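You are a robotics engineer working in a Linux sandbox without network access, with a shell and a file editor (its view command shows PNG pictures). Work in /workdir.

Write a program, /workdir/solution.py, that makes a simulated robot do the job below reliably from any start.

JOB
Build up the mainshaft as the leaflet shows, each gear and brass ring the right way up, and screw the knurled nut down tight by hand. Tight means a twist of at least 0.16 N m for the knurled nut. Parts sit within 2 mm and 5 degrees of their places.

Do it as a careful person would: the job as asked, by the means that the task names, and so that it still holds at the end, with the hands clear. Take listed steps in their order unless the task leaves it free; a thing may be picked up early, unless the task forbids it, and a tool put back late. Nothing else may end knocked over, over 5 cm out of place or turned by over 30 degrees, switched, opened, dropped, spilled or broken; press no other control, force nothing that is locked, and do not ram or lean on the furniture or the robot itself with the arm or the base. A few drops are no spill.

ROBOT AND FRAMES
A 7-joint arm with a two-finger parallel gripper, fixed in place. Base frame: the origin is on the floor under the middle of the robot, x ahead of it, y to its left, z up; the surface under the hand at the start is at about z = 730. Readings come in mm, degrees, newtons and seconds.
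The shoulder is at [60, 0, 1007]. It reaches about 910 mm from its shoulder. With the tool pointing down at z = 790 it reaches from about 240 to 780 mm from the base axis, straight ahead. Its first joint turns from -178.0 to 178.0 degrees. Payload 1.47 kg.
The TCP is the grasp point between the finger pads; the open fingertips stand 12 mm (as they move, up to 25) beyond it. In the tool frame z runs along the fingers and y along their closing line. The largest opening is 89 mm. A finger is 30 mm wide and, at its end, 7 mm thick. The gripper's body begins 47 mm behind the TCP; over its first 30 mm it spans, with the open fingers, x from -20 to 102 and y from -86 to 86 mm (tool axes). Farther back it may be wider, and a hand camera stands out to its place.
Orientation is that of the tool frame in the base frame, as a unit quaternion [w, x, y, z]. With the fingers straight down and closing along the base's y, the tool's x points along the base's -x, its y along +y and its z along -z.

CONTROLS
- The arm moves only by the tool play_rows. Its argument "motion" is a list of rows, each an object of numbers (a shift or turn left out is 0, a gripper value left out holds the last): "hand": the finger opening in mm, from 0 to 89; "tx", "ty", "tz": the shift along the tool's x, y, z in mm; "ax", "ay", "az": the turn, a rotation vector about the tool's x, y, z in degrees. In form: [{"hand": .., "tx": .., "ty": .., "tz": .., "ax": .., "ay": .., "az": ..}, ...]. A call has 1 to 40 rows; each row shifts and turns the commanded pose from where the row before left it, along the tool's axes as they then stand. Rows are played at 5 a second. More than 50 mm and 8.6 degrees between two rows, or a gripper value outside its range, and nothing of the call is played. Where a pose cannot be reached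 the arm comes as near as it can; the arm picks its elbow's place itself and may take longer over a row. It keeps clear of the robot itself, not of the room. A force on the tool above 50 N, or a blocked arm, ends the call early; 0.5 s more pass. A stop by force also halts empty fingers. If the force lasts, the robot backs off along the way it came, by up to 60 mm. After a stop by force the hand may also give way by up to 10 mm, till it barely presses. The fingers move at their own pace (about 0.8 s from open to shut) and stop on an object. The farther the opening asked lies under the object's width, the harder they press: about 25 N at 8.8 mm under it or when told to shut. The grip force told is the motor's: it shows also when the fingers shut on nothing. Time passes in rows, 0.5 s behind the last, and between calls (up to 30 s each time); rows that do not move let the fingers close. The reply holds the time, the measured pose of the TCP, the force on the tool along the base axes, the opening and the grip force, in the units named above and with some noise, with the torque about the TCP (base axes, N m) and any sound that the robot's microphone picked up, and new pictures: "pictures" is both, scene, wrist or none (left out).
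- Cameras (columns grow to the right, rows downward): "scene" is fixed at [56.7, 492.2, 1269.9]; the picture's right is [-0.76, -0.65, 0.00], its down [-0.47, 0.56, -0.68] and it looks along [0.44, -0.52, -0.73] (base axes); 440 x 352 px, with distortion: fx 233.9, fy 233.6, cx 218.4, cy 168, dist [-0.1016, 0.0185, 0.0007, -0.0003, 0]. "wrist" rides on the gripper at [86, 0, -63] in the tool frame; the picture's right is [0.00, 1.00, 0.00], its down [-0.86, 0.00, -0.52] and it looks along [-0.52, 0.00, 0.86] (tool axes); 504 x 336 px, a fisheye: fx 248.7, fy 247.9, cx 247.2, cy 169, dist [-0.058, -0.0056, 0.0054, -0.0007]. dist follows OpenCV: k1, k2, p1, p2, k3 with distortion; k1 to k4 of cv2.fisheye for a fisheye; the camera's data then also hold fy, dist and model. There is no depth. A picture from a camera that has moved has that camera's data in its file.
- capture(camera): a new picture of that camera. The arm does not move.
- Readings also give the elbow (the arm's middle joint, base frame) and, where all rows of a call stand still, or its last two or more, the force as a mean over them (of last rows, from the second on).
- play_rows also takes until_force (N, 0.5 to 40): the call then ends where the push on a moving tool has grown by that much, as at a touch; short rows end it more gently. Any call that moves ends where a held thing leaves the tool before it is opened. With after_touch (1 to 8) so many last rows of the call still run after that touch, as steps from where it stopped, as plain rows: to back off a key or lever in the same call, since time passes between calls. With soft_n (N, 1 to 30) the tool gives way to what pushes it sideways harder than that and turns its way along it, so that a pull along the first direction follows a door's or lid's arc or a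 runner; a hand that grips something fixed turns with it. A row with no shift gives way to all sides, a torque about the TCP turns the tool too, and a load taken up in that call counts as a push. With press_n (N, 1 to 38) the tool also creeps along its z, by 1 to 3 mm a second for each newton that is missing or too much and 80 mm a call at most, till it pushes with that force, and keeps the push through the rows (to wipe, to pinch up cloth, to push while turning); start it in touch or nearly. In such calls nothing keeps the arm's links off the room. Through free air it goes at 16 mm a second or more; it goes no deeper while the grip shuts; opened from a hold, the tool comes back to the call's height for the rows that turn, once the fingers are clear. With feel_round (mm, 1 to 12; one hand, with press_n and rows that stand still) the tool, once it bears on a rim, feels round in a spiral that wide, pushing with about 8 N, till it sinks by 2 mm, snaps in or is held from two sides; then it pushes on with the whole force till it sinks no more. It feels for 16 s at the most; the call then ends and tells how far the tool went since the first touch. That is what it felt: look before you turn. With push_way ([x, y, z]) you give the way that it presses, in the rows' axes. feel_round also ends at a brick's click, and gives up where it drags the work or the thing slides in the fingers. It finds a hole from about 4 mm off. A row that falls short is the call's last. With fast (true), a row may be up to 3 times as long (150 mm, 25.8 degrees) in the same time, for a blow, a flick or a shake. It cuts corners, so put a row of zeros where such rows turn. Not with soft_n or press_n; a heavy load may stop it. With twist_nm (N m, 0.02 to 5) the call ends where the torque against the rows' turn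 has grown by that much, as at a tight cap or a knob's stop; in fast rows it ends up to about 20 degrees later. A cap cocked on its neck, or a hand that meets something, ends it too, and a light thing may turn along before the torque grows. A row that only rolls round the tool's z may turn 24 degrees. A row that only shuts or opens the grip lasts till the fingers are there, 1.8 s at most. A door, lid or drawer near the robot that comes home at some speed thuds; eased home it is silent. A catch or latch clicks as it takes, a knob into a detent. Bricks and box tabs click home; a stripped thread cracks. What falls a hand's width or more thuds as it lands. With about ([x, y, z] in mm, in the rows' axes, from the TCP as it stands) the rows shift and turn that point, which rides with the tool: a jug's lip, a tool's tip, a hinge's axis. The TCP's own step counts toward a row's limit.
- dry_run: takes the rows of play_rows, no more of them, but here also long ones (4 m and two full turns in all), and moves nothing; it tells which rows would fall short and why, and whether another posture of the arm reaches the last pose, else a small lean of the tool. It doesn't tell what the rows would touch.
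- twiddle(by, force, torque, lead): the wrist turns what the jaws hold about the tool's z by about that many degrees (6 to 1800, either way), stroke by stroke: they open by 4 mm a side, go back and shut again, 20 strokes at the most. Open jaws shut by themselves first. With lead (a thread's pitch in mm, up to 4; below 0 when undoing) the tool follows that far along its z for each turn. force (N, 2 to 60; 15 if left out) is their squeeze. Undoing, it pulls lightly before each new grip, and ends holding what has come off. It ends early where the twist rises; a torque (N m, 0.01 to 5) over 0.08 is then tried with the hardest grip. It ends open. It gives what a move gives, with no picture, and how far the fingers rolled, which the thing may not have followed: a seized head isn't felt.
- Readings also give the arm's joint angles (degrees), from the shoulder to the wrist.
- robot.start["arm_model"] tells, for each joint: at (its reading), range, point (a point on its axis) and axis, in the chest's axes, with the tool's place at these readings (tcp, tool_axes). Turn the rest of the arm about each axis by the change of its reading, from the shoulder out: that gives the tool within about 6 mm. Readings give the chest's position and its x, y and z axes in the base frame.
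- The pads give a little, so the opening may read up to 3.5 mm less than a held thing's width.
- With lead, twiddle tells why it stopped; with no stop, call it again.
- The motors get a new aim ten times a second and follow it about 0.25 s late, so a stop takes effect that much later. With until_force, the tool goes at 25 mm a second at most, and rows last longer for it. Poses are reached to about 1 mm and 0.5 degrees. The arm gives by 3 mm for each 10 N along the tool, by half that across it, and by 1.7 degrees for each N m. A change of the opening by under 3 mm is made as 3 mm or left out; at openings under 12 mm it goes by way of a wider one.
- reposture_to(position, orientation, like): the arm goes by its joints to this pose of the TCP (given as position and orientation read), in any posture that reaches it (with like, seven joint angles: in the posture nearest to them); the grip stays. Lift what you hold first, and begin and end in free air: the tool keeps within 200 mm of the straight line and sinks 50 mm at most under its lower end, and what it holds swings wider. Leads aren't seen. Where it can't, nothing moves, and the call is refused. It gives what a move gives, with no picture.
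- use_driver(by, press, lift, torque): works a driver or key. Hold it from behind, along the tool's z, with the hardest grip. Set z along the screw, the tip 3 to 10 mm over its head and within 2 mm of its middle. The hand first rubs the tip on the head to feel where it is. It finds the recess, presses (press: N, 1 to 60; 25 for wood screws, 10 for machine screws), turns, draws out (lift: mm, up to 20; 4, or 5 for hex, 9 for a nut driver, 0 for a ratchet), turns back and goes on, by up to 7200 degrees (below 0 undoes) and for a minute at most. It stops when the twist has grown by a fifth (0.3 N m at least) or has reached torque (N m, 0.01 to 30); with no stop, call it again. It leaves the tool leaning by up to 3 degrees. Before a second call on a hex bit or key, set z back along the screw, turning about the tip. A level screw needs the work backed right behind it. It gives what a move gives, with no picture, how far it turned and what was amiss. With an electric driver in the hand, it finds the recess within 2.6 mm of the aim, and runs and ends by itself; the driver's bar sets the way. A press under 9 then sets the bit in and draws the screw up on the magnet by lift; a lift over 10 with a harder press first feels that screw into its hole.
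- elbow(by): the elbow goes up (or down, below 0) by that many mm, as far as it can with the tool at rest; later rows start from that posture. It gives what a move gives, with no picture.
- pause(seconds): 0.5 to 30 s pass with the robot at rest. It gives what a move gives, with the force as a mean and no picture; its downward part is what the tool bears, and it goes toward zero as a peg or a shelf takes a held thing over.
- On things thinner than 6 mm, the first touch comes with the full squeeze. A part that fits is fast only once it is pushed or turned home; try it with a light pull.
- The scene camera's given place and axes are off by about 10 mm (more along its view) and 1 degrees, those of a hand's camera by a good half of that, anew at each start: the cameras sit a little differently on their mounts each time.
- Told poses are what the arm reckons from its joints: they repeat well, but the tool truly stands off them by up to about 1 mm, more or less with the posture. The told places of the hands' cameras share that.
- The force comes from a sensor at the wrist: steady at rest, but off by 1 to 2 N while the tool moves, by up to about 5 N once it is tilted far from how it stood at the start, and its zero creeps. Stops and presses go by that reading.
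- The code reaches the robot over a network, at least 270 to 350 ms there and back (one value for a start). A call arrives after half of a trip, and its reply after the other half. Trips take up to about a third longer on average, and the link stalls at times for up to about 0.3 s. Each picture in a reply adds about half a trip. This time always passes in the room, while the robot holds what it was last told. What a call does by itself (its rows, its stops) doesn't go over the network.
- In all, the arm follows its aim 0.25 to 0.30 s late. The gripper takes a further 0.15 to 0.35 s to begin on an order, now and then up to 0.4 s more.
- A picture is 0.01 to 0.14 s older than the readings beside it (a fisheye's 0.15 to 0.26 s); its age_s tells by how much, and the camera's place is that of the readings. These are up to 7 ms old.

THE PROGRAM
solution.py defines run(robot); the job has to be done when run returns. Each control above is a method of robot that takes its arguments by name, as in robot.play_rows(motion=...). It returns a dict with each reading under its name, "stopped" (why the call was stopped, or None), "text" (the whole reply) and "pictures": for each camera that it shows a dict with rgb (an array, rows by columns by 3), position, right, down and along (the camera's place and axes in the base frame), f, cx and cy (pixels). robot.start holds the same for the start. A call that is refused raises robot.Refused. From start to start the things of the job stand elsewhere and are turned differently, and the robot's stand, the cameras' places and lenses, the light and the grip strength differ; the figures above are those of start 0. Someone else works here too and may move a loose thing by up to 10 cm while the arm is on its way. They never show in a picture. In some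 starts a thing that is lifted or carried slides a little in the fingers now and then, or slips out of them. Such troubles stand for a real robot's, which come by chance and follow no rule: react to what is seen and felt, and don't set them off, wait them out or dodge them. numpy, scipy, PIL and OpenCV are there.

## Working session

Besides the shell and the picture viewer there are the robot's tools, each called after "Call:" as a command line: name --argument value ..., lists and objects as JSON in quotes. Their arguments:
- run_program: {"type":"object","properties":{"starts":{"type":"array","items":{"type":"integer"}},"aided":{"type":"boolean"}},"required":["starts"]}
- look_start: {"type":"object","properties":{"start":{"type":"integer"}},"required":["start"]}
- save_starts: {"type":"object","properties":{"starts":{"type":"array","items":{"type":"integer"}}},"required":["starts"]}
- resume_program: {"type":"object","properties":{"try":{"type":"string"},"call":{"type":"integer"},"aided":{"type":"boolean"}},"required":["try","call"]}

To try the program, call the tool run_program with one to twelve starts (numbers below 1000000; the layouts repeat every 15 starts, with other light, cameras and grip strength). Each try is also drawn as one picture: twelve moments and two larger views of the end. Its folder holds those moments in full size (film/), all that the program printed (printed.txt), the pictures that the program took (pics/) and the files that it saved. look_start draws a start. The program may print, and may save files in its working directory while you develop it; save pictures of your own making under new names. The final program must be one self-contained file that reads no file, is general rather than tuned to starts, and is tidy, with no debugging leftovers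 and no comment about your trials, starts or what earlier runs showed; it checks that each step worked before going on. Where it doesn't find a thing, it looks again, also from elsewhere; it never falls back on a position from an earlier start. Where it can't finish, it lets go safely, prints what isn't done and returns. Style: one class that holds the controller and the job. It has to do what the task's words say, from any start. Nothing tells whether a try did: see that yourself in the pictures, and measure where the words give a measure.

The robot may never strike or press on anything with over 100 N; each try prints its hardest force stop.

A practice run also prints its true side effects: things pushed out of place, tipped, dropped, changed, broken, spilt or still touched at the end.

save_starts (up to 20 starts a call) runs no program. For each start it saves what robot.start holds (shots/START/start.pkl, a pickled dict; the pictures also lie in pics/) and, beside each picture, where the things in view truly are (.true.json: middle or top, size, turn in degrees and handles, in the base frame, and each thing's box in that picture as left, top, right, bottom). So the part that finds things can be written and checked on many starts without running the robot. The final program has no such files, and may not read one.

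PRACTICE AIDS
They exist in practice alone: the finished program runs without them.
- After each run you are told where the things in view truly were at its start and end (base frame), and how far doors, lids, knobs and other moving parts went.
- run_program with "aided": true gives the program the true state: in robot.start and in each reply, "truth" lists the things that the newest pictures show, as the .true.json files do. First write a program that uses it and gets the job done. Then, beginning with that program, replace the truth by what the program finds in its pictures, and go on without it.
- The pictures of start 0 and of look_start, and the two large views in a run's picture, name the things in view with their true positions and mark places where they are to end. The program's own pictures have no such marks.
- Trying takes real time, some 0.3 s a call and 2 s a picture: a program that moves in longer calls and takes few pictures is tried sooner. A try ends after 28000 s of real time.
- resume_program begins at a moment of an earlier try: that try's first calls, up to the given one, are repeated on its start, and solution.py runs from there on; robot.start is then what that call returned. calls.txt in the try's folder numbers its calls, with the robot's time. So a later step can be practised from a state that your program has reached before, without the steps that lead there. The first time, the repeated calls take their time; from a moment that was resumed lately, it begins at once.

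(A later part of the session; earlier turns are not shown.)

View /workdir/v/s5013_0.png

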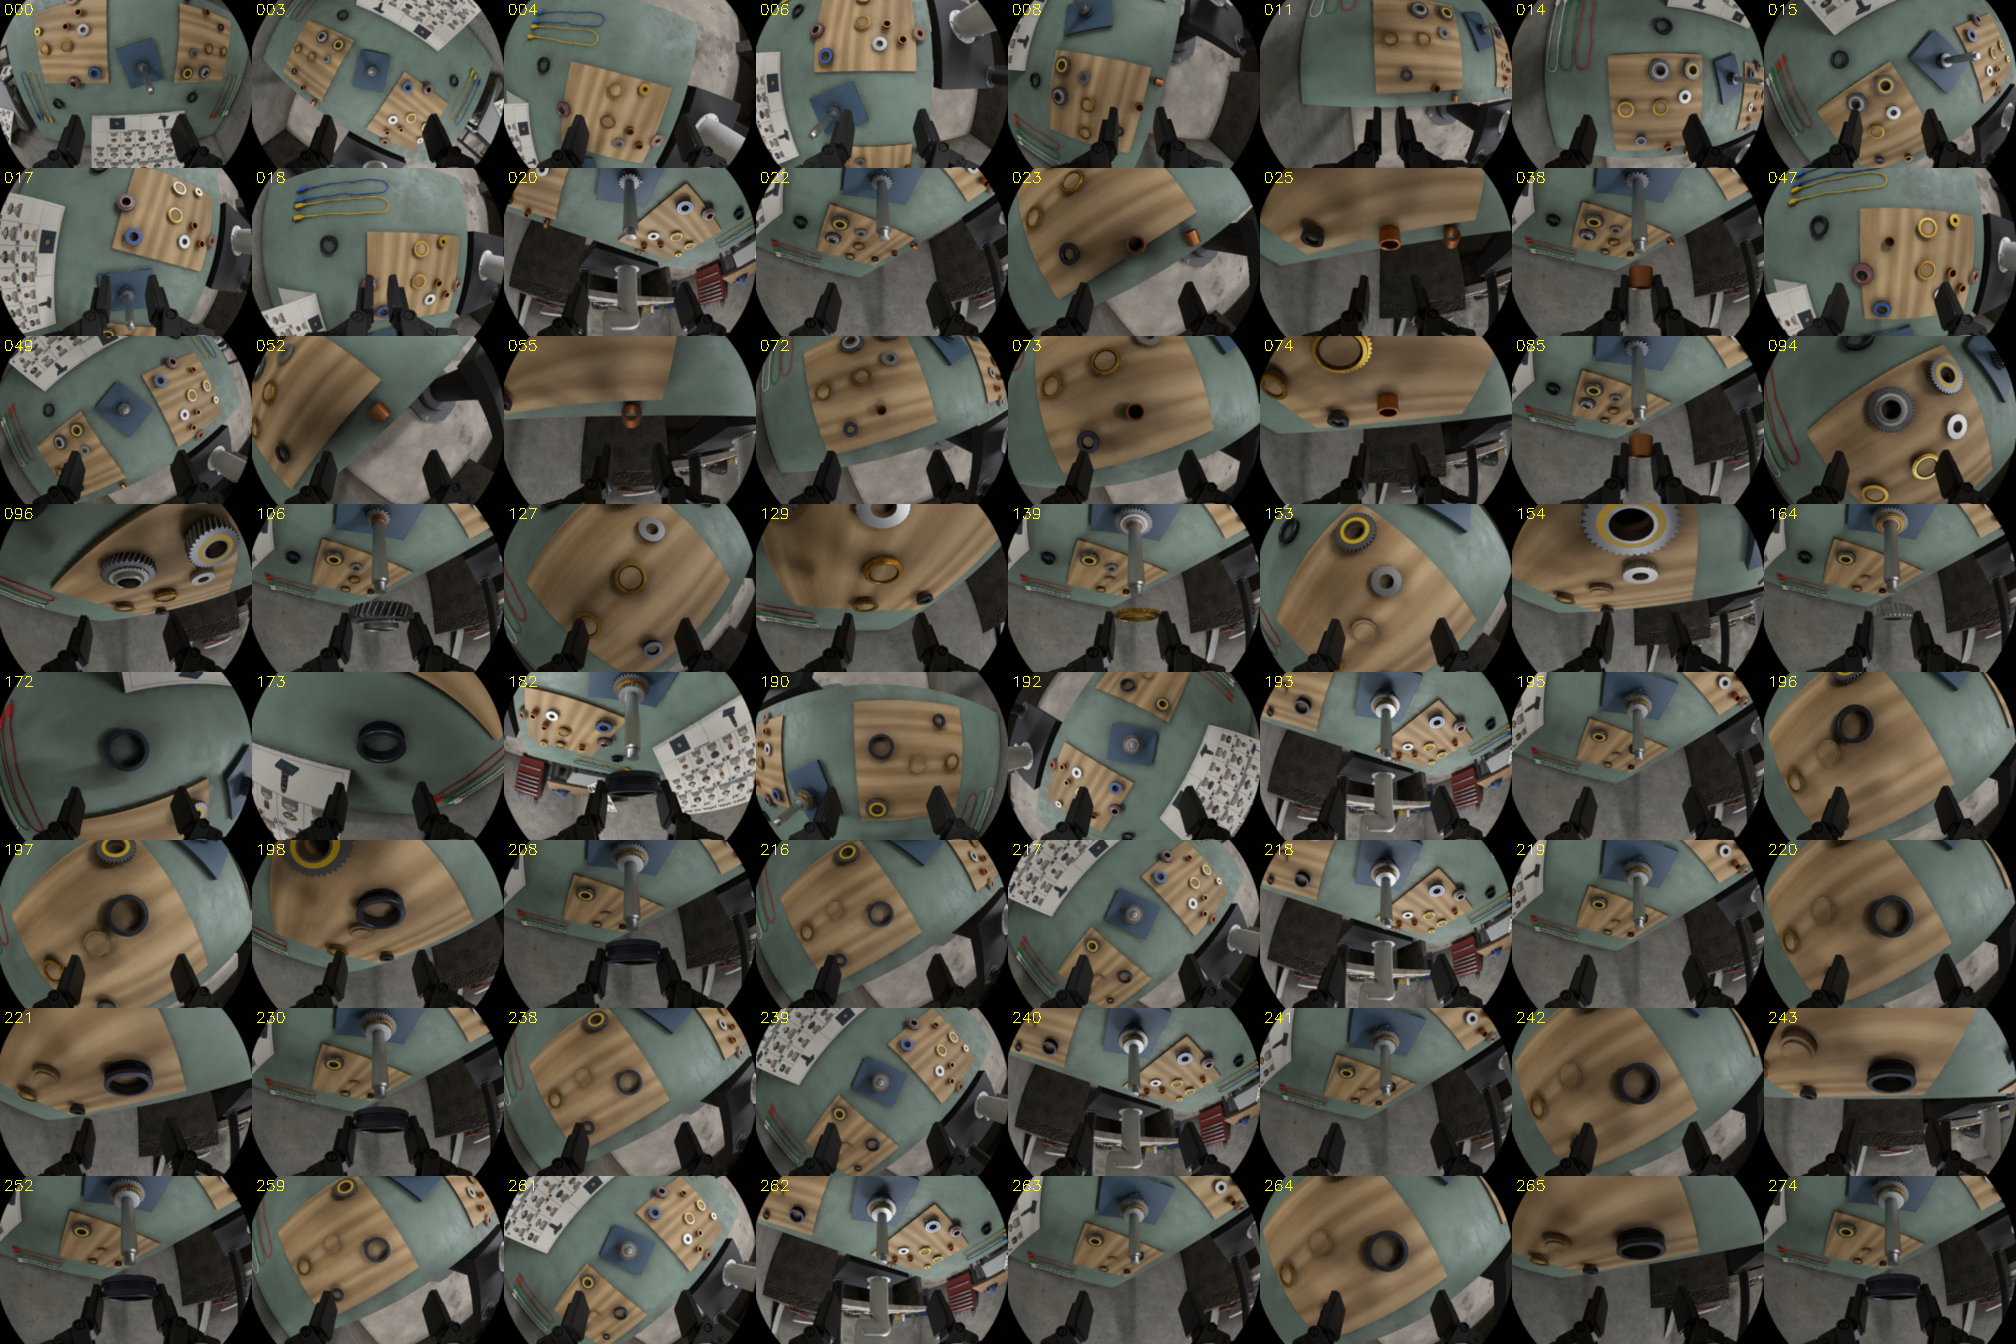

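View /workdir/v/s5013_1.png

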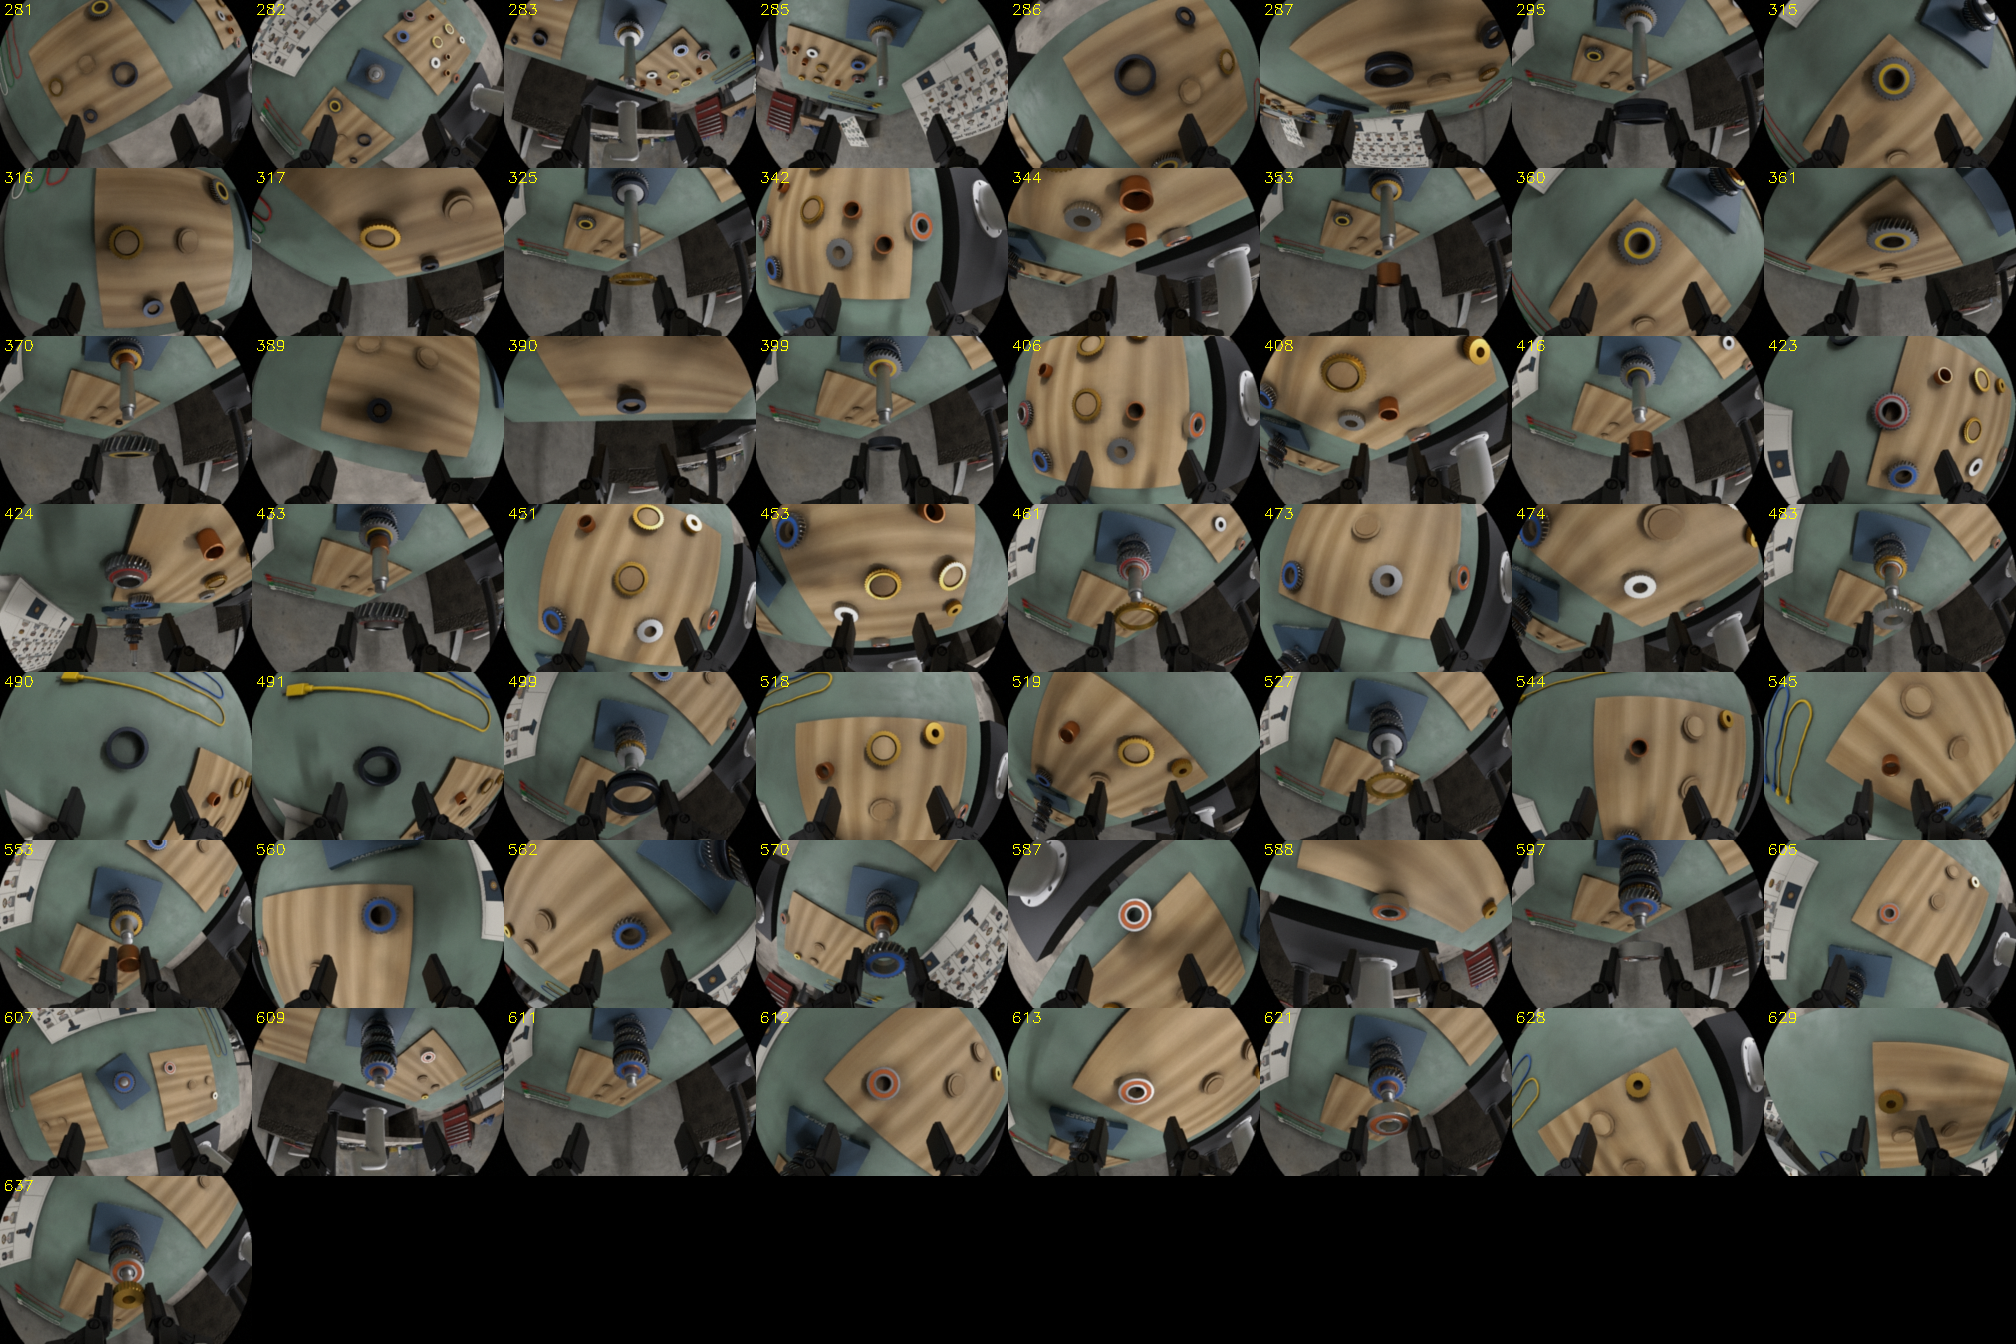

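```bash
cd /workdir && sed -n 355,490p solution.py; sed -n 640,760p solution.py
```

```text
        total, weights = total + weight * read_layers(view, cells, LAYERS.index(layer)), weights + weight
    return cells, total / weights, weights


# ---------------------------------------------------------------- the parts' shapes

def make_kind(name, width, section, sided=False):
    """A turned part. `section` goes round its cross-section: radius, height, how crisp that
    edge shows, and the colour of the face that follows."""
    corners = np.array([corner[:2] for corner in section], float)
    height = round(corners[:, 1].max() * 2) / 2
    corners[:, 1] -= height / 2
    raster = np.zeros((4 * int(height) + 64, 160), np.uint8)
    cv2.fillPoly(raster, [np.round(corners * 4 + [0, len(raster) / 2]).astype(np.int32)], 1)
    edges = [(r, z, corner[2] * math.sqrt(r)) for (r, z), corner in zip(corners, section) if corner[2]]
    faces = []
    for a, b, corner in zip(corners, np.roll(corners, -1, 0), section):
        count = min(int(np.linalg.norm(b - a) / 5) + 1, 4)
        for r, z in a + (b - a) * (np.arange(count)[:, None] + 0.5) / count if corner[3] else ():
            boost = 3 if sided and name != "ring" and corner[3] != "steel" else 1
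            faces.append((r, z, *(boost * r / count * (b - a)[::-1] * [1, -1]), LAYERS.index(corner[3])))
    bore = corners[:, 0].min()
    air = [(width / 2 + 3.5, -height / 2), (width / 2 + 3.5, height / 2)] + [(bore - 5, 0)] * int(bore > 15)
    wall = corners[corners[:, 0] == corners[:, 0].max()]
    return Record(name=name, width=width, height=height, bore=bore, sides=(1, -1) if sided else (1,), wall=wall,
                  edges=np.array(edges), faces=np.array(faces), air=np.array(air),
                  core=cv2.erode(raster, np.ones((3, 3))), hull=cv2.dilate(raster, np.ones((13, 13))))


def gear(name, width, mark):
    """A gear, cone up, with a coloured ring on either side."""
    return make_kind(name, width, [
        (11.6, 0, 1, "steel"), (13.6, 0, 0.7, mark), (18.3, 0, 1, "steel"), (width / 2 - 1, 0, 0.2, "steel"),
        (width / 2 - 1, 11, 0.2, "steel"), (20, 11, 0, None), (19.7, 13.7, 0.8, mark), (16.5, 13.6, 0.7, "steel"),
        (15.4, 18.8, 0.5, "steel"), (11.5, 18.8, 1, None)], sided=True)


def washer(name, width, bore, height, colour, side, rim=0.7):
    outer = width / 2 - (0.2 if rim > 0.6 else 0.8)
    return make_kind(name, width, [(bore, 0.1, 1, colour), (outer, 0.1, rim, side),
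                                   (outer, height - 0.1, rim, colour), (bore, height - 0.1, 1, None)])


KINDS = {kind.name: kind for kind in (
    washer("sleeve", 23, 8.7, 19, "copper", "copper"),
    washer("hub", 39, 8.7, 10, "bright", None, rim=0.6),
    washer("spacer", 32, 9.0, 8, "dark", "dark"),
    washer("nut", 31.4, 5.7, 13, "brass", "brass", rim=0.6),
    gear("white gear", 58, "bright"), gear("yellow gear", 54, "yellow"),
    gear("red gear", 49, "red"), gear("blue gear", 44.6, "blue"),
    make_kind("ring", 44, [(16.1, 0.3, 1, "brass"), (21.5, 0.3, 0.6, "brass"), (21.5, 2.4, 0.5, "brass"),
                           (19.3, 2.5, 0, "brass"), (19.0, 5.3, 0.6, "brass"), (16.0, 5.3, 1, "brass")], sided=True),
    make_kind("collar", 52, [(19.9, 0.2, 1, "dark"), (25.6, 0.2, 1, "dark"), (25.6, 15.8, 1, "dark"),
                             (19.9, 15.8, 1, "dark")]),
    make_kind("bearing", 42, [(9, 0, 1, "bright"), (12, 0, 1, "orange"), (17.5, 0, 1, "bright"),
                              (20.7, 0, 0.4, "steel"), (20.7, 13, 0.5, "bright"), (17.5, 13, 1, "orange"),
                              (12, 13, 1, "bright"), (9, 13, 1, None)]),
)}
ON_POSTS = ("ring", "spacer")


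def crosses(raster, points, eye, both_ways=False):
    """Whether the lines of sight from points in a part's frame run through the part."""
    steps = np.arange(-50 if both_ways else 0.9, 50, 1.2)
    line = points[:, None] + unit(eye - points)[:, None] * steps[:, None]
    rows = np.clip(line[..., 2] * 4 + len(raster) / 2 + 0.5, 0, len(raster) - 1).astype(int)
    return raster[rows, np.minimum(np.hypot(line[..., 0], line[..., 1]) * 4 + 0.5, 159).astype(int)].any(1)


def circles(table, count):
    """Points round the circles in a table's rows (radius, height, ...), their outward directions and their rows."""
    angles = (np.arange(count) + 0.37 * np.arange(len(table))[:, None]).ravel() * 2 * math.pi / count
    outward, rows = np.c_[np.cos(angles), np.sin(angles), 0 * angles], np.repeat(table, count, 0)
    return outward * rows[:, :1] + UP * rows[:, 1:2], outward, rows


def probes(kind, centre, axis, view, count):
    """What a view should show of a part in this pose: points (from its centre), their layers and weights."""
    frame = frame_about(axis)
    eye = (view.eye - centre) @ frame
    edges = kind.edges
    if kind.name in ON_POSTS and abs(centre[2] - kind.height / 2 - BOARD - POST) < 4 and abs(axis[2]) > 0.98:
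        edges = np.r_[edges, [(kind.bore - 2, np.sign(axis[2]) * (3.2 - kind.height / 2), math.sqrt(kind.bore))]]
    points, outward, rows = circles(edges, count)
    seen = ~crosses(kind.core, points, eye)
    points, along, weight = points[seen], np.cross(UP, outward[seen]), rows[seen, 2]
    span = np.ptp(kind.wall[:, 1]) * np.hypot(*unit(eye)[:2])
    if span > 6:
        facing, off = math.atan2(eye[1], eye[0]), math.acos(min(kind.wall[0, 0] / np.hypot(*eye[:2]), 1))
        flanks = np.array([(r * math.cos(facing + s * off), r * math.sin(facing + s * off), z)
                           for s in (-1, 1) for r, z in np.linspace(kind.wall[0], kind.wall[-1], 8)[1:-1]])
        points, along = np.r_[points, flanks], np.r_[along, np.tile(UP, (12, 1))]
        weight = np.r_[weight, np.full(12, span * count / 170)]
    x, y = unit(project(view, centre + (points + 0.3 * along) @ frame.T) - project(view, centre + points @ frame.T)).T
    weight = weight / weight.sum()
    spots, outward, rows = circles(kind.faces, count // 2)
    area = ((outward * rows[:, 2:3] + UP * rows[:, 3:4]) * unit(eye - spots)).sum(1)
    seen = (area > 0) & ~crosses(kind.core, spots, eye)
    air = circles(kind.air, count // 2)[0]
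    air = air[~crosses(kind.hull, air, eye, both_ways=True)]
    return Record(points=np.r_[points, points, spots[seen], air] @ frame.T,
                  layers=np.r_[[0] * len(points), [1] * len(points), rows[seen, 4], [3] * len(air)],
                  weights=np.r_[weight * (y * y - x * x), weight * -2 * x * y, 0.5 * area[seen] / area[seen].sum(),
                                np.full(len(air), 0.25 / max(len(air), 1))])


def agreement(kind, centre, axis, views, shifts, tilts=None, count=32):
    """How well the views show a part that is shifted and tilted (rotation vectors) from a pose; about 1 at best."""
    total, sight = np.zeros(len(shifts)), 0
    for view in views:
        probe = probes(kind, centre, axis, view, count)
        points = probe.points if tilts is None else probe.points @ Rotation.from_rotvec(-tilts).as_matrix()
        sharpness = 1 / np.linalg.norm(view.eye - centre)
        shown = read_layers(view, centre + probe.points, 2) @ np.abs(probe.weights) / np.abs(probe.weights).sum()
        total += sharpness * read_layers(view, centre + shifts[:, None] + points, probe.layers) @ probe.weights
        sight += sharpness * max(shown, 0.6)
    return total / sight


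def refine(kind, centre, axis, views, spread, rounds=7, count=32):
    """The pose near a given one that the views show best. `spread`: sideways (mm), upward (mm), tilt (degrees)."""
    chance = np.random.default_rng(0)
    scatter = np.diag(np.array([spread[0], spread[0], spread[1], *np.radians([spread[2]] * 2)]) ** 2)
    for _ in range(rounds):
        trials = chance.multivariate_normal(np.zeros(5), scatter, 40, check_valid="ignore")
        trials = np.r_[trials, -trials]
        tilts = trials[:, 3:] @ frame_about(axis)[:, :2].T
        best = np.argsort(-agreement(kind, centre, axis, views, trials[:, :3], tilts, count))[:12]
        centre = centre + trials[best, :3].mean(0)
        axis = Rotation.from_rotvec(tilts[best].mean(0)).apply(axis)
        scatter = 0.7 * trials[best].T @ trials[best] / len(best) + 0.3 * scatter
    score = agreement(kind, centre, axis, views, np.zeros((1, 3)), count=count)[0]
    return Record(kind=kind, centre=centre, axis=axis, score=score)


# ---------------------------------------------------------------- finding things
    centre = resting(kind, fit.centre, fit.axis, slabs)
    if kind.name in ON_POSTS and abs(fit.centre[2] - centre[2] - POST) < 3.5:
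        centre += POST * UP
    if abs(fit.centre[2] - centre[2]) < (4 if abs(fit.axis[2]) == 1 else 2):
        fit.centre = centre
    return fit


def threaded(kind, up, views, shaft, seat):
    """The pose in which the views best show a part on the shaft, anywhere from its seat up and leaning or not."""
    slack = min(kind.bore - SHAFT_RADIUS, 6)
    places = np.mgrid[-1:1.1:0.5, -1:1.1:0.5, 0:1].reshape(3, -1).T * slack if slack > 2 else np.zeros((1, 3))
    shifts = (places[:, None] + np.arange(0, SHAFT_TOP + 5 - seat, 1.5)[:, None] * UP).reshape(-1, 3)
    centre, rough = shaft + (seat + kind.height / 2) * UP, []
    for axis in [up] + [turn(UP, heading) @ turn([1, 0, 0], 16) @ up for heading in range(0, 360, 60)]:
        scores = agreement(kind, centre, axis, views, shifts, count=16)
        rough.append((scores.max(), centre + shifts[scores.argmax()], axis))
    rough.sort(key=lambda guess: -guess[0])
    return max((refine(kind, *guess[1:], views, (1.2, 1.2, 5)) for guess in rough[:3]), key=lambda fit: fit.score)


SHAFT_END = make_kind("shaft", 17, [(0.1, 0, 0, None), (8.5, 0, 0, None), (8.5, 25, 0.5, None), (7, 27, 0.4, None),
                                      (6, 27, 0.4, None), (6, 39.7, 1, "steel"), (0.1, 40, 0, None)])


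# ---------------------------------------------------------------- the job

FIRST_SEAT, RING_NECK, NUT_PITCH, TIGHT = 774.0, 38.6, 1.75, 0.16
RING, SLEEVE, NUT = KINDS["ring"], KINDS["sleeve"], KINDS["nut"]
ROW = ("tx", "ty", "tz", "ax", "ay", "az")

# Sweeps of the camera: its height, and its places along and across the bench, counted from between the boards.
WIDE_SWEEP = 325, (-360, -140, 140, 360), (-90, 130)
CLOSE_SWEEP = 290, (-500, -330, -160, 0, 160, 330, 500), (-130, 30, 190)

# The leaflet: the part, its side (1: cone or collar up, -1: down, 0: either), the height of its seat,
# how far above the seat it meets what centres it, and how high on it the fingers end.
LEAFLET = [Record(kind=KINDS[name], side=side, seat=seat, gate=gate, grip=grip,
                  leans=(0,) if name == "nut" else (35, 39) if seat + grip < 835 else (0, 12, 24, 35))
           for name, side, seat, gate, grip in (
    ("sleeve", 0, 774.0, 0, 5.0), ("white gear", 1, 774.0, 19, 1.8), ("ring", 1, 787.5, 5.5, -3.0),
    ("hub", 0, 793.0, 0, 1.8), ("collar", 0, 790.0, 13, 1.5), ("ring", -1, 803.0, 5.5, -1.5),
    ("sleeve", 0, 803.0, 0, 8.0), ("yellow gear", -1, 803.0, 19, 8.0), ("spacer", 0, 822.0, 0, 1.2),
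    ("sleeve", 0, 830.0, 0, 8.0), ("red gear", 1, 830.0, 19, 1.8), ("ring", 1, 843.5, 5.5, -3.0),
    ("hub", 0, 849.0, 0, 1.8), ("collar", 0, 846.0, 13, 1.5), ("ring", -1, 859.0, 5.5, -1.5),
    ("sleeve", 0, 859.0, 0, 8.0), ("blue gear", -1, 859.0, 19, 8.5), ("bearing", 0, 878.0, 0, 1.8),
    ("nut", 0, 891.0, 0, 3.5))]

SLEEVE_ENDWISE = Record(name="sleeve", width=SLEEVE.height, height=SLEEVE.width)


class MainshaftBuilder:
    """Finds the parts, threads them on the shaft in the leaflet's order and screws the nut down."""

    def __init__(self, robot):
        self.robot = robot
        self.note(robot.start)
        self.arm = read_arm(robot.start)
        self.mount = self.green = self.plate = self.shaft = self.held = self.anchor = None
        self.boards, self.walls, self.posts, self.things = [], [], [], []
        self.ruled_out, self.missed, self.sightings, self.done = [], [], [], []
        self.leaflet, self.twist = np.zeros((0, 3)), 0.0

    # ------------------------------------------------------------ moving

    def note(self, reply):
        """Takes over the readings of a reply; returns why the call was stopped, or None."""
        w, x, y, z = reply["orientation"]
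        self.reply = reply
        self.position = np.array(reply["position"], float)
        self.frame = Rotation.from_quat([x, y, z, w]).as_matrix()
        self.opening = reply["grip_width"]
        self.aim, self.aim_readings = self.position, 1
        return reply.get("stopped")

    def play(self, poses, rest=0, opening=None, pictures="none", **options):
        """Goes through tool poses and rests for some rows; returns why it was stopped, or None.
        The tool scatters about the commanded place, so that place is kept as a running mean."""
        rows, position, frame, readings = [], self.aim, self.frame, self.aim_readings
        for next_position, next_frame in poses:
            twist = Rotation.from_matrix(frame.T @ next_frame).as_rotvec(degrees=True)
            rows.append(dict(zip(ROW, np.r_[frame.T @ (next_position - position), twist].tolist())))
            position, frame = next_position, next_frame
        rows += [{"tx": 0.0} for _ in range(rest)]
        if opening is not None:
            rows[len(poses) > 3]["hand"] = float(opening)
        for first in range(0, len(rows), 40):
            shown = pictures if first + 40 >= len(rows) else "none"
            if self.note(self.robot.play_rows(motion=rows[first:first + 40], pictures=shown, **options)):
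                return self.reply["stopped"]
        if "press_n" not in options and np.linalg.norm(self.position - position) < 2:
            self.aim_readings = min(readings + bool(poses), 4)
            self.aim = position + (self.position - position) * bool(poses) / self.aim_readings
        return None

    def move_to(self, position, step=20.0, **options):
        """Moves the tool in a straight line, without turning it."""
        return self.play(straight((self.aim, self.frame), (position, self.frame), step), **options)

    def shift(self, way, step=20.0, **options):
        return self.move_to(self.position + way, step, **options)

    def roll(self, degrees, pivot=np.zeros(3), **options):
        """Turns the tool about its own axis, or about a parallel one through a point of the tool."""
        frames = [self.frame @ turn(UP, angle) for angle in np.linspace(0, degrees, int(abs(degrees) / 8) + 2)[1:]]
        return self.play([(self.aim + (self.frame - frame) @ pivot, frame) for frame in frames], 2, **options)

    def rise(self, above=60):
        """Goes straight up till the hand is above the shaft."""
        self.shift(max(SHAFT_TOP + above - self.position[2], 5) * UP, 20)

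    def set_hand(self, opening):
        self.play([], rest=2, opening=opening)

    def pressing(self, force):
        """The options of a move during which the tool presses straight down."""
        return {"press_n": force, "push_way": (self.frame.T @ -UP).tolist()}

    def swing(self, start, end, first, last):
        """Poses and joint angles on the way between two postures on which all joints turn evenly,
        and whether the arm reaches both ends."""
```

```bash
cd /workdir && sed -n 760,1160p solution.py
```

```text
        and whether the arm reaches both ends."""
        (first,), first_room = solve_arm(self.arm, start[0][None], start[1][None], first)
        (last,), last_room = solve_arm(self.arm, end[0][None], end[1][None], last)
        joints = np.linspace(first, last, 200)
        positions, frames = arm_pose(self.arm, joints)[:2]
        turns = Rotation.from_matrix(frames[1:] @ frames[:-1].transpose(0, 2, 1)).magnitude()
        effort = np.maximum(np.linalg.norm(np.diff(positions, axis=0), axis=1) / 38, np.degrees(turns) / 7)
        marks = np.flatnonzero(np.diff(np.floor(np.cumsum(effort)))) + 1
        poses = [(positions[k], frames[k]) for k in marks] + [end]
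        return poses, joints[np.r_[marks, -1]], min(first_room, last_room) > -60

    def route(self, position, frame, joints):
        """The lowest way to a pose that keeps the hand, what it holds and the forearm off all things."""
        now, balls, solids = np.array(self.reply["joint angles"], float), self.outline(), self.obstacles()
        best = None
        for height in (0, 840, 880, 920, 960, 1000, 1050, 1100):
            start = np.r_[self.position[:2], max(self.position[2], height)], self.frame
            end = np.r_[position[:2], max(position[2], height)], frame
            middle, postures, reached = self.swing(start, end, now, joints)
            gap = min(clearance(solids, *map(np.array, zip(*middle)), balls).min(),
                      arm_gap(self.arm, postures, solids).min() + 10)
            if best is None or reached and gap > best[0]:
                up = straight((self.position, self.frame), start, 35) if height > self.position[2] else []
                best = gap, up + middle + (straight(end, (position, frame), 25) if height > position[2] else [])
            if reached and gap > 14:
                break
        return best[1]

    def travel(self, position, frame, joints, opening=None, **options):
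        """Goes through free air to a pose, changing the opening on the way; tells whether it got there.
        If it meets something, it backs off and gives the pose up."""
        if abs(self.reply["joint angles"][2]) > 25:
            self.note(self.robot.elbow(by=150))
        for _ in range(3):
            start, poses = (self.position, self.frame), self.route(position, frame, joints)
            if opening is None or abs(opening - self.opening) < 2:
                stopped = self.play(poses, 2, **options)
            else:
                stopped = self.play(poses, max(3, 10 - len(poses)), opening, **options)
            if self.held is not None and not self.still_holding():
                break
            if stopped:
                reached = np.argmin([np.linalg.norm(pose[0] - self.position) for pose in poses])
                back = ([start] + poses)[max(reached - 3, 0)]
                self.play(straight((self.aim, self.frame), back, 20), 2)
                break
            twist = Rotation.from_matrix(frame @ self.frame.T).magnitude()
            if np.linalg.norm(position - self.position) < 4 and twist < math.radians(2.5):
                return True
            self.rise()
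        return False

    def postures(self, positions, frames):
        """Joint angles for tool poses, and the room that each leaves the arm: to its limits and to all things."""
        joints, room = solve_arm(self.arm, positions, frames)
        return joints, np.minimum(room, arm_gap(self.arm, joints, self.obstacles()))

    def best_pose(self, positions, frames, merit=0.0, least_gap=15.0):
        """Of some tool poses, the one that is clear of all things, easy for the arm and near at hand; or None."""
        joints, room = self.postures(positions, frames)
        gap = clearance(self.obstacles(), positions, frames, self.outline())
        effort = np.abs(joints - self.reply["joint angles"]).max(1)
        score = np.where((room > 4) & (gap > least_gap), merit + np.minimum(room, 25) - effort / 20, -np.inf)
        k = score.argmax()
        return (positions[k], frames[k], joints[k]) if np.isfinite(score[k]) else None

    def outline(self):
        """Balls that outline the hand and what it holds."""
        balls = hand_points(self.opening)
        return balls if self.held is None else np.r_[balls, [(*self.held.centre, self.held.kind.width / 2)]]

    def obstacles(self, skip=None, shaft=True):
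        """The solids to keep clear of, the boards first; till the stand is found, all that is near the bench's top."""
        if self.plate is None:
            return [slab([0, 0, TABLE], np.eye(3), [2000, 2000, 190])]
        solids = [slab(box.centre, box.frame, box.half + [1.5, 1.5, 0]) for box in self.boards + [self.plate]]
        solids += self.walls + self.posts + [drum(cell * [1, 1, 0] + TABLE * UP, UP, 20, 280) for cell in self.leaflet]
        solids += [drum(thing.centre - thing.axis * (thing.kind.height / 2 + 1), thing.axis,
                        thing.kind.width / 2 + 1.5, thing.kind.height + 2)
                   for thing in self.things if thing is not skip and thing.score > 0.63]
        if shaft:
            top = self.stack_top()
            if skip is not None and self.on_shaft(skip.centre):
                top = min(top, skip.centre[2]) - 25
            solids += [drum(self.shaft + low * UP, UP, size, high - low) for size, low, high in (
                (9, TABLE, SHAFT_TOP), (24, TABLE, min(top, FIRST_SEAT)), (31, FIRST_SEAT, top)) if high > low]
        return solids

    def stack_top(self):
        return max([FIRST_SEAT] + [step.seat + step.kind.height for step in self.done])

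    def on_shaft(self, point):
        return np.linalg.norm((point - self.shaft)[:2]) < 16 and point[2] > FIRST_SEAT

    # ------------------------------------------------------------ looking

    def photo(self):
        """The wrist picture of the last reply, or a new one."""
        if "wrist" not in (self.reply.get("pictures") or {}):
            self.play([], rest=2, pictures="wrist")
        view = make_view(self.reply["pictures"]["wrist"], self.position, self.frame, self.opening)
        return view if self.mount is None else mounted(view, self.mount)

    def painted(self, view):
        """A view for finding loose parts: what the shaft hides is left out."""
        top = self.stack_top()
        pieces = ([(12, top), (12, SHAFT_TOP + 3)], [(31, PLATE), (31, top)])
        return paint(view, self.green, np.any([cover(view, self.shaft + circles(np.array(piece), 12)[0], 1)
                                               for piece in pieces], 0))

    def look(self, spot, height, opening=89):
        """A picture from as nearly straight above a spot as the arm can manage, or None."""
        inward = unit((SHOULDER - spot) * [1, 1, 0])
        options = [(spot + height * (UP + back * inward), hand_frame(yaw, lean), -40 * abs(back) - abs(lean + 25) / 5)
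                   for back in (0, 0.25, 0.5, -0.25) for lean in (-35, -25, -15) for yaw in range(0, 360, 15)]
        eyes, frames, merit = map(np.array, zip(*options))
        rays = np.einsum("nij,ni->nj", frames, unit(spot - eyes))
        merit -= 100 * (np.abs(np.degrees(np.arctan2(-rays[:, 0], rays[:, 2])) - 26) > 16)
        pose = self.best_pose(eyes - frames @ CAMERA, frames, merit)
        return self.photo() if pose is not None and self.travel(*pose, opening=opening, pictures="wrist") else None

    def find_stand(self):
        """Finds the shaft's blue plate and the two boards, first where the start's pictures suggest."""
        aims = []
        for picture in self.robot.start["pictures"].values():
            view = make_view(picture, self.position, self.frame, self.opening)
            aims += [box.centre for box in find_slabs([paint(view, bench_colour(view))], SHOULDER, 850, "blue",
                                                      PLATE, (8000, 32000), 3.0)]
        aims += [SHOULDER + turn(UP, heading) @ [330, 0, 0] for heading in (0, 50, 100, 150, -50, -100, -150)]
        for aim in aims:
            for _ in range(2):
                aim = np.r_[(SHOULDER + unit((aim - SHOULDER) * [1, 1, 0]) * min(radius(aim), 480))[:2], TABLE]
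                frame = hand_frame(bearing(aim) + 180, -25)
                pose = self.best_pose((aim + 490 * UP - frame @ CAMERA)[None], frame[None])
                if pose is None:
                    break
                self.travel(*pose, opening=89)
                view = self.photo()
                self.green = bench_colour(view)
                paint(view, self.green)
                plates = find_slabs([view], aim, 450, "blue", PLATE, (12000, 26000))
                if not plates:
                    break
                aim = plates[0].centre
                if self.map_bench([view], aim):
                    return view
        raise RuntimeError("the mainshaft's stand and the two boards were not found")

    def map_bench(self, views, centre):
        """Takes the plate, the boards and the leaflet from some views; tells whether they are there."""
        plates = find_slabs(views, centre, 150, "blue", PLATE, (12000, 26000))
        boards = find_slabs(views, centre, 520, "wood", BOARD, (45000, 110000))[:2]
        if not plates or len(boards) < 2:
            return False
        self.plate, self.boards, self.walls = plates[0], boards, find_bench_ends(views, boards)
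        self.shaft = self.plate.centre * [1, 1, 0]
        covered = find_spots(views, centre, 520, self.shaft)[1]
        self.leaflet = np.unique(np.round(covered / 8), axis=0) * 8
        if len(covered):
            nearest = np.linalg.norm(self.leaflet[:, None] - self.leaflet[None], axis=2)
            self.leaflet = self.leaflet[(nearest < 13).sum(1) >= 8]
            kept = []
            for cell in sorted(self.leaflet, key=lambda cell: np.linalg.norm(cell[:2] - self.shaft[:2])):
                if all(np.linalg.norm(cell - other) > 36 for other in kept):
                    kept.append(cell)
            self.leaflet = np.array(kept).reshape(-1, 3)
        return True

    def sweep(self, height, columns, rows):
        """Pictures from a grid of places over the bench; till the camera's mount is known, at changing openings."""
        offsets = [(u, v) for number, v in enumerate(rows) for u in columns[::-1 if number % 2 else 1]]
        across = unit((self.boards[1].centre - self.boards[0].centre) * [1, 1, 0])
        middle, views = (self.boards[0].centre + self.boards[1].centre) / 2, []
        away = np.cross(across, UP) * np.sign(np.cross(across, UP) @ (middle - SHOULDER))
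        for number, (sideways, back) in enumerate(offsets):
            spot = middle + sideways * across + back * away
            spot += unit((spot - SHOULDER) * [1, 1, 0]) * (np.clip(radius(spot), 330, 720) - radius(spot))
            views.append(self.look(spot, height, (89, 62, 36, 14)[number % 4] if self.mount is None else 89))
        return [view for view in views if view is not None]

    def survey(self):
        """Finds the stand, measures how the wrist camera sits, and lists the parts."""
        views = [self.find_stand()]
        views += self.sweep(*WIDE_SWEEP)
        self.mount = find_mount(views)
        views = [self.painted(mounted(view, self.mount)) for view in views[1:]]
        self.map_bench(views, self.shaft)
        self.take_stock(views, self.shaft, 560)
        gears = [thing for thing in self.things if thing.kind is KINDS["white gear"]]
        self.anchor = max(gears, key=lambda thing: thing.score).centre if gears else self.shaft

    def take_stock(self, views, centre, reach):
        """Replaces the list of loose things within reach of a place by what the views show there."""
        def shown(spot):
            return views_of(views, spot, 3) if np.linalg.norm((spot - centre)[:2]) < reach else []

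        spots = [(thing.centre, thing.kind.width / 2) for thing in self.things if thing.score > 0.75]
        known, self.things = len(spots), [thing for thing in self.things if not shown(thing.centre)]
        for number, (spot, size) in enumerate(spots + find_spots(views, centre, reach + 50, self.shaft)[0]):
            taken = any(np.linalg.norm((spot - thing.centre)[:2]) < thing.kind.width / 2 for thing in self.things)
            if shown(spot) and not taken and np.linalg.norm(self.leaflet - spot, axis=1).min(initial=99) > 30:
                fits = recognise(shown(spot), spot, size, self.boards + [self.plate], LEAFLET[len(self.done)].kind)
                if fits and fits[0].score > (0.75 if number < known else 0.45):
                    self.enlist(Record(**vars(fits[0]), fits=fits))

    def enlist(self, new):
        """Adds a thing to the list; of two that claim one place, the likelier stays."""
        def rival(thing):
            return np.linalg.norm((thing.centre - new.centre)[:2]) < max(thing.kind.width, new.kind.width) / 2

        if all(thing.score < new.score for thing in filter(rival, self.things)):
            self.things = [thing for thing in self.things if not rival(thing)] + [new]

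    def shaft_views(self, height):
        """Pictures of the shaft at a height, from two sides that are a quarter turn apart."""
        views = []
        for sides in ((-20, 0, 20, 160, 180, 200), (-110, -90, -70, 70, 90, 110)):
            leans = np.repeat((30, 15, 0), len(sides))
            frames = np.array([hand_frame(bearing(self.shaft) + side, lean) for side, lean in zip(sides * 3, leans)])
            back = (SHAFT_TOP - height) * (0.5 - leans[:, None] / 200) * np.cross(frames[:, :, 1], UP)
            pose = self.best_pose(self.shaft + (SHAFT_TOP + 45) * UP - frames @ [12, 0, 20] - back, frames,
                                  leans / 2 - np.abs((np.array(sides * 3) + 45) % 90 - 45) / 4)
            if pose is not None and self.travel(*pose, opening=89, pictures="wrist"):
                views.append(self.photo())
        if not views:
            raise RuntimeError("the arm could not get to the shaft")
        return views

    def find_shaft(self):
        """Measures where the shaft's end stands."""
        views = [paint(view, self.green) for view in self.shaft_views(SHAFT_TOP)]
        end = self.shaft + (SHAFT_TOP - SHAFT_END.height / 2) * UP
        shifts = np.mgrid[-9:9.1:1.0, -9:9.1:1.0, 0:1].reshape(3, -1).T
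        end += shifts[agreement(SHAFT_END, end, UP, views, shifts).argmax()]
        fit = refine(SHAFT_END, end, UP, views, (1, 1, 0), rounds=9)
        if fit.score < 0.35:
            raise RuntimeError("the shaft's end was not found")
        self.shaft = fit.centre * [1, 1, 0]

    def felt_shaft(self, point):
        """Corrects the shaft's place by a point on it that was found by touch."""
        off = (point - self.shaft) * [1, 1, 0]
        self.shaft = self.shaft + off * np.interp(np.linalg.norm(off), (1.5, 4), (0.35, 0.85))

    def find_threaded(self, step):
        """The pose on the shaft in which pictures best show the step's part."""
        bare = np.array([(SHAFT_RADIUS, min(step.seat + step.kind.height + 6, SHAFT_TOP)), (SHAFT_RADIUS, SHAFT_TOP)])
        views = [paint(view, self.green, cover(view, self.shaft + circles(bare, 12)[0], 1))
                 for view in self.shaft_views(step.seat)]
        return threaded(step.kind, UP * (step.side or 1), views, self.shaft, step.seat)

    # ------------------------------------------------------------ picking up

    def candidate(self, step, any_side=False):
        """The loose thing that is likeliest to be the step's part: of sure ones, one that fell by the shaft,
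        else the nearest to the first gear's place."""
        sides, ranked = (0,) if any_side else (0, step.side), []
        barred = [spot for spot, kind, side in self.ruled_out if kind is step.kind and side in sides]
        for thing in self.things:
            score = max([fit.score for fit in thing.fits if fit.kind is step.kind], default=0)
            if score > 0.45 and all(np.linalg.norm(spot - thing.centre) >= 15 for spot in barred):
                sure = thing.kind is step.kind and score > 0.75
                fallen = np.linalg.norm((thing.centre - self.shaft)[:2]) < 90
                remoteness = 0 if fallen else np.linalg.norm(thing.centre - self.anchor)
                ranked.append((remoteness if sure else 5000 - score, thing))
        return min(ranked, key=lambda entry: entry[0])[1] if ranked else None

    def plan_grip(self, part, kind, up, leans, corners, setbacks=(0,), yaws=range(0, 360, 10)):
        """The best way to take a part across its rim: the hand at one of some leans from the axis `up`,
        the fingers' lowest corners at one of some heights on it, and set back from the usual place or not.
        A ring that lies on its thin toothed rim is taken by the neck above that."""
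        shallow = kind is RING and corners[0] > 0
        width, openings = kind.width, (kind.width + 16, kind.width + 7)[shallow:]
        if shallow and up @ part.axis > 0:
            width, openings, corners = RING_NECK, (RING_NECK + 3,), (2.6,)
            leans = [lean for lean in leans if not 0 < abs(lean) < 35]
        away, options = UP if abs(up[2]) < 0.6 else up, []
        outward = (part.centre - self.shaft) * [1, 1, 0]
        if np.linalg.norm(outward) < kind.width / 2 + 45 and not self.on_shaft(part.centre):
            away = unit(away + unit(outward))
        for lean, setback, corner, yaw in itertools.product(leans, setbacks, corners, yaws):
            behind = np.interp(abs(lean), (0, 12, 30, 39, 60), (15, 5, 2.5, 2.2, -2)) + setback
            if kind is RING or corner + behind * math.tan(math.radians(abs(lean))) < kind.height - 2.5:
                frame, side = frame_about(up) @ hand_frame(yaw, lean), math.copysign(1, lean)
                low = part.centre + up * (corner - kind.height / 2) + side * behind * np.cross(up, frame[:, 1])
                options.append((low - frame @ [15 * side, 0, fingertip(width)], frame,
                                -abs(lean - leans[0]) / 3 - 5 * (corner - corners[0]) - 30 * abs(frame[2, 1])))
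        if not options:
            return None
        positions, frames, merit = map(np.array, zip(*options))
        for missed in self.missed:
            merit -= 30 * (np.einsum("nij,ij->n", frames, missed) > 2.7)
        solids = self.obstacles(skip=part)
        for opening in openings:
            gap = clearance(solids, positions, frames, hand_points(width))
            for lift in (0, 12, 30):
                good = gap > 0.6
                if good.any():
                    lifted = clearance(solids, positions[good] + lift * away, frames[good], hand_points(opening))
                    gap[good] = np.minimum(gap[good], lifted)
            good = gap > 0.6
            if good.any():
                room = self.postures(positions[good], frames[good])[1]
                worth = merit[good] + 4 * np.minimum(gap[good], 1.5) + np.where(room > 4, np.minimum(room, 25), -np.inf)
                hover = self.best_pose(positions[good] + 45 * away, frames[good], worth, 6)
                if hover is not None:
                    return Record(kind=kind, width=width, opening=opening, hover=hover, away=away, up=up,
                                  shallow=shallow)
        return None

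    def choose_grip(self, part, step):
        """A grip with which a part can go on the shaft; failing that, one with which it can be laid handier."""
        kind, wanted = part.kind, part.axis * (step.side or np.sign(part.axis[2] + 1e-9))

        def heights(lowest):
            return [(min(lowest, -1.5), -1.5), (1.2, 2.2)] if kind is RING else [lowest + np.array([0, 1.2, 2.4, 4])]

        if abs(wanted[2]) < 0.6:
            ways = [(kind, up, (-55, -50, -45, 40), corners, (5, 9, 12))
                    for up in ([wanted] if step.side else [wanted, -wanted]) for corners in heights(1.2)]
            if kind is SLEEVE:
                across = wanted @ frame_about(UP)
                yaw = math.degrees(math.atan2(across[0], -across[1]))
                ways.append((SLEEVE_ENDWISE, UP, (0, 30, -30, 40), (2, 6, 10), (0, 5, 10), (yaw, yaw + 180)))
        elif wanted[2] < 0:
            ways = [(kind, -wanted, (-58, -54, -50), corners) for corners in heights(0.8)]
        else:
            ways = [(kind, wanted, step.leans, corners) for corners in heights(step.grip)]
        if abs(wanted[2]) >= 0.6:
            ways += [(kind, wanted * np.sign(wanted[2]), (0, 15, -15, 30, -30, 40, -45), corners, setbacks)
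                     for setbacks in ((0,), (5, 10))[:2 - (kind is RING)] for corners in heights(1.2)]
        return next(filter(None, (self.plan_grip(part, *way) for way in ways)), None)

    def approach(self, step, spot, any_side, height=155):
        """Looks closely at a thing and, if it is the step's part, hovers over it. Returns the part and its grip."""
        top = self.look(spot, height)
        if top is None:
            self.ruled_out.append((spot, step.kind, 0))
            return None
        views = [self.painted(top)]
        for board in self.boards:
            realign(board, top)
        self.take_stock(views, spot, 105)
        near = [thing for thing in self.things if np.linalg.norm(thing.centre - spot) < 14]
        if not near or near[0].kind is not step.kind or near[0].score < 0.75:
            self.ruled_out += [(thing.centre, step.kind, 0) for thing in near]
            return None
        part = near[0]
        if step.side and abs(part.axis[2]) > 0.6:
            part.axis = part.axis * np.sign(part.axis[2]) * step.side
        for _ in range(4):
            grip = self.choose_grip(part, step)
            if grip is None:
                self.sightings.append(part.centre)
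                break
            there = np.linalg.norm(grip.hover[0] - self.position) < 25 and grip.hover[1][:, 2] @ self.frame[:, 2] > 0.96
            if len(views) > 1 and there:
                return part, grip
            if not self.travel(*grip.hover, opening=grip.opening, pictures="wrist"):
                self.missed.append(grip.hover[1])
                continue
            views.append(paint(self.photo(), self.green))
            fit = settle(part, views, self.boards + [self.plate])
            if refine(fit.kind, fit.centre, fit.axis, views[-1:], (0.7, 0.7, 0), rounds=3).score < 0.6:
                self.missed.append(grip.hover[1])
                if len(self.missed) % 3:
                    return None
                break
            part.centre, part.axis = fit.centre, fit.axis
            if step.side * part.axis[2] < -0.6 and not any_side:
                self.ruled_out.append((part.centre, step.kind, step.side))
                return None
        self.ruled_out.append((part.centre, step.kind, 0))
        return None

    def gripping(self, width):
        """Whether the fingers press on something that wide."""
        return -3.6 < self.opening - width < 1.6 and self.reply["grasp_force"] > 1.5

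    def pick(self, part, grip):
        """Goes down round a part, grips it and lifts it; tells whether the hand has it.
        For a shallow grip the fingertips go down till they touch."""
        position, frame = grip.hover[0] - 45 * grip.away, grip.hover[1]
        self.play(straight((self.aim, self.frame), (position + 28 * grip.away, frame), 10, 5), 1,
                  grip.opening if abs(grip.opening - self.opening) > 2 else None)
        if not self.move_to(position + 3 * grip.away, 4, until_force=4):
            self.move_to(position - 4 * grip.shallow * grip.away, 0.6 if grip.shallow else 1, until_force=3)
        if (self.position - position) @ grip.away < 3:
            self.set_hand(grip.width - 10)
            if self.gripping(grip.width):
                self.held = Record(kind=grip.kind, width=grip.width, side=np.sign(part.axis @ grip.up),
                                   centre=(part.centre - self.position) @ self.frame * [1, 0, 1],
                                   axis=unit(grip.up @ self.frame * [1, 0, 1]))
                if abs(part.centre[2] - part.kind.height / 2 - BOARD - POST) < 1:
                    self.posts.append(drum(np.r_[part.centre[:2], BOARD], UP, part.kind.width / 2 - 3, POST + 3.5))
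                self.things = [thing for thing in self.things if thing is not part]
                if self.on_shaft(part.centre):
                    self.lower(SHAFT_TOP + 40, 4, 25)
                elif not self.shift(16 * grip.away, 4):
                    self.shift(50 * UP, 15, rest=1)
                return self.still_holding()
```

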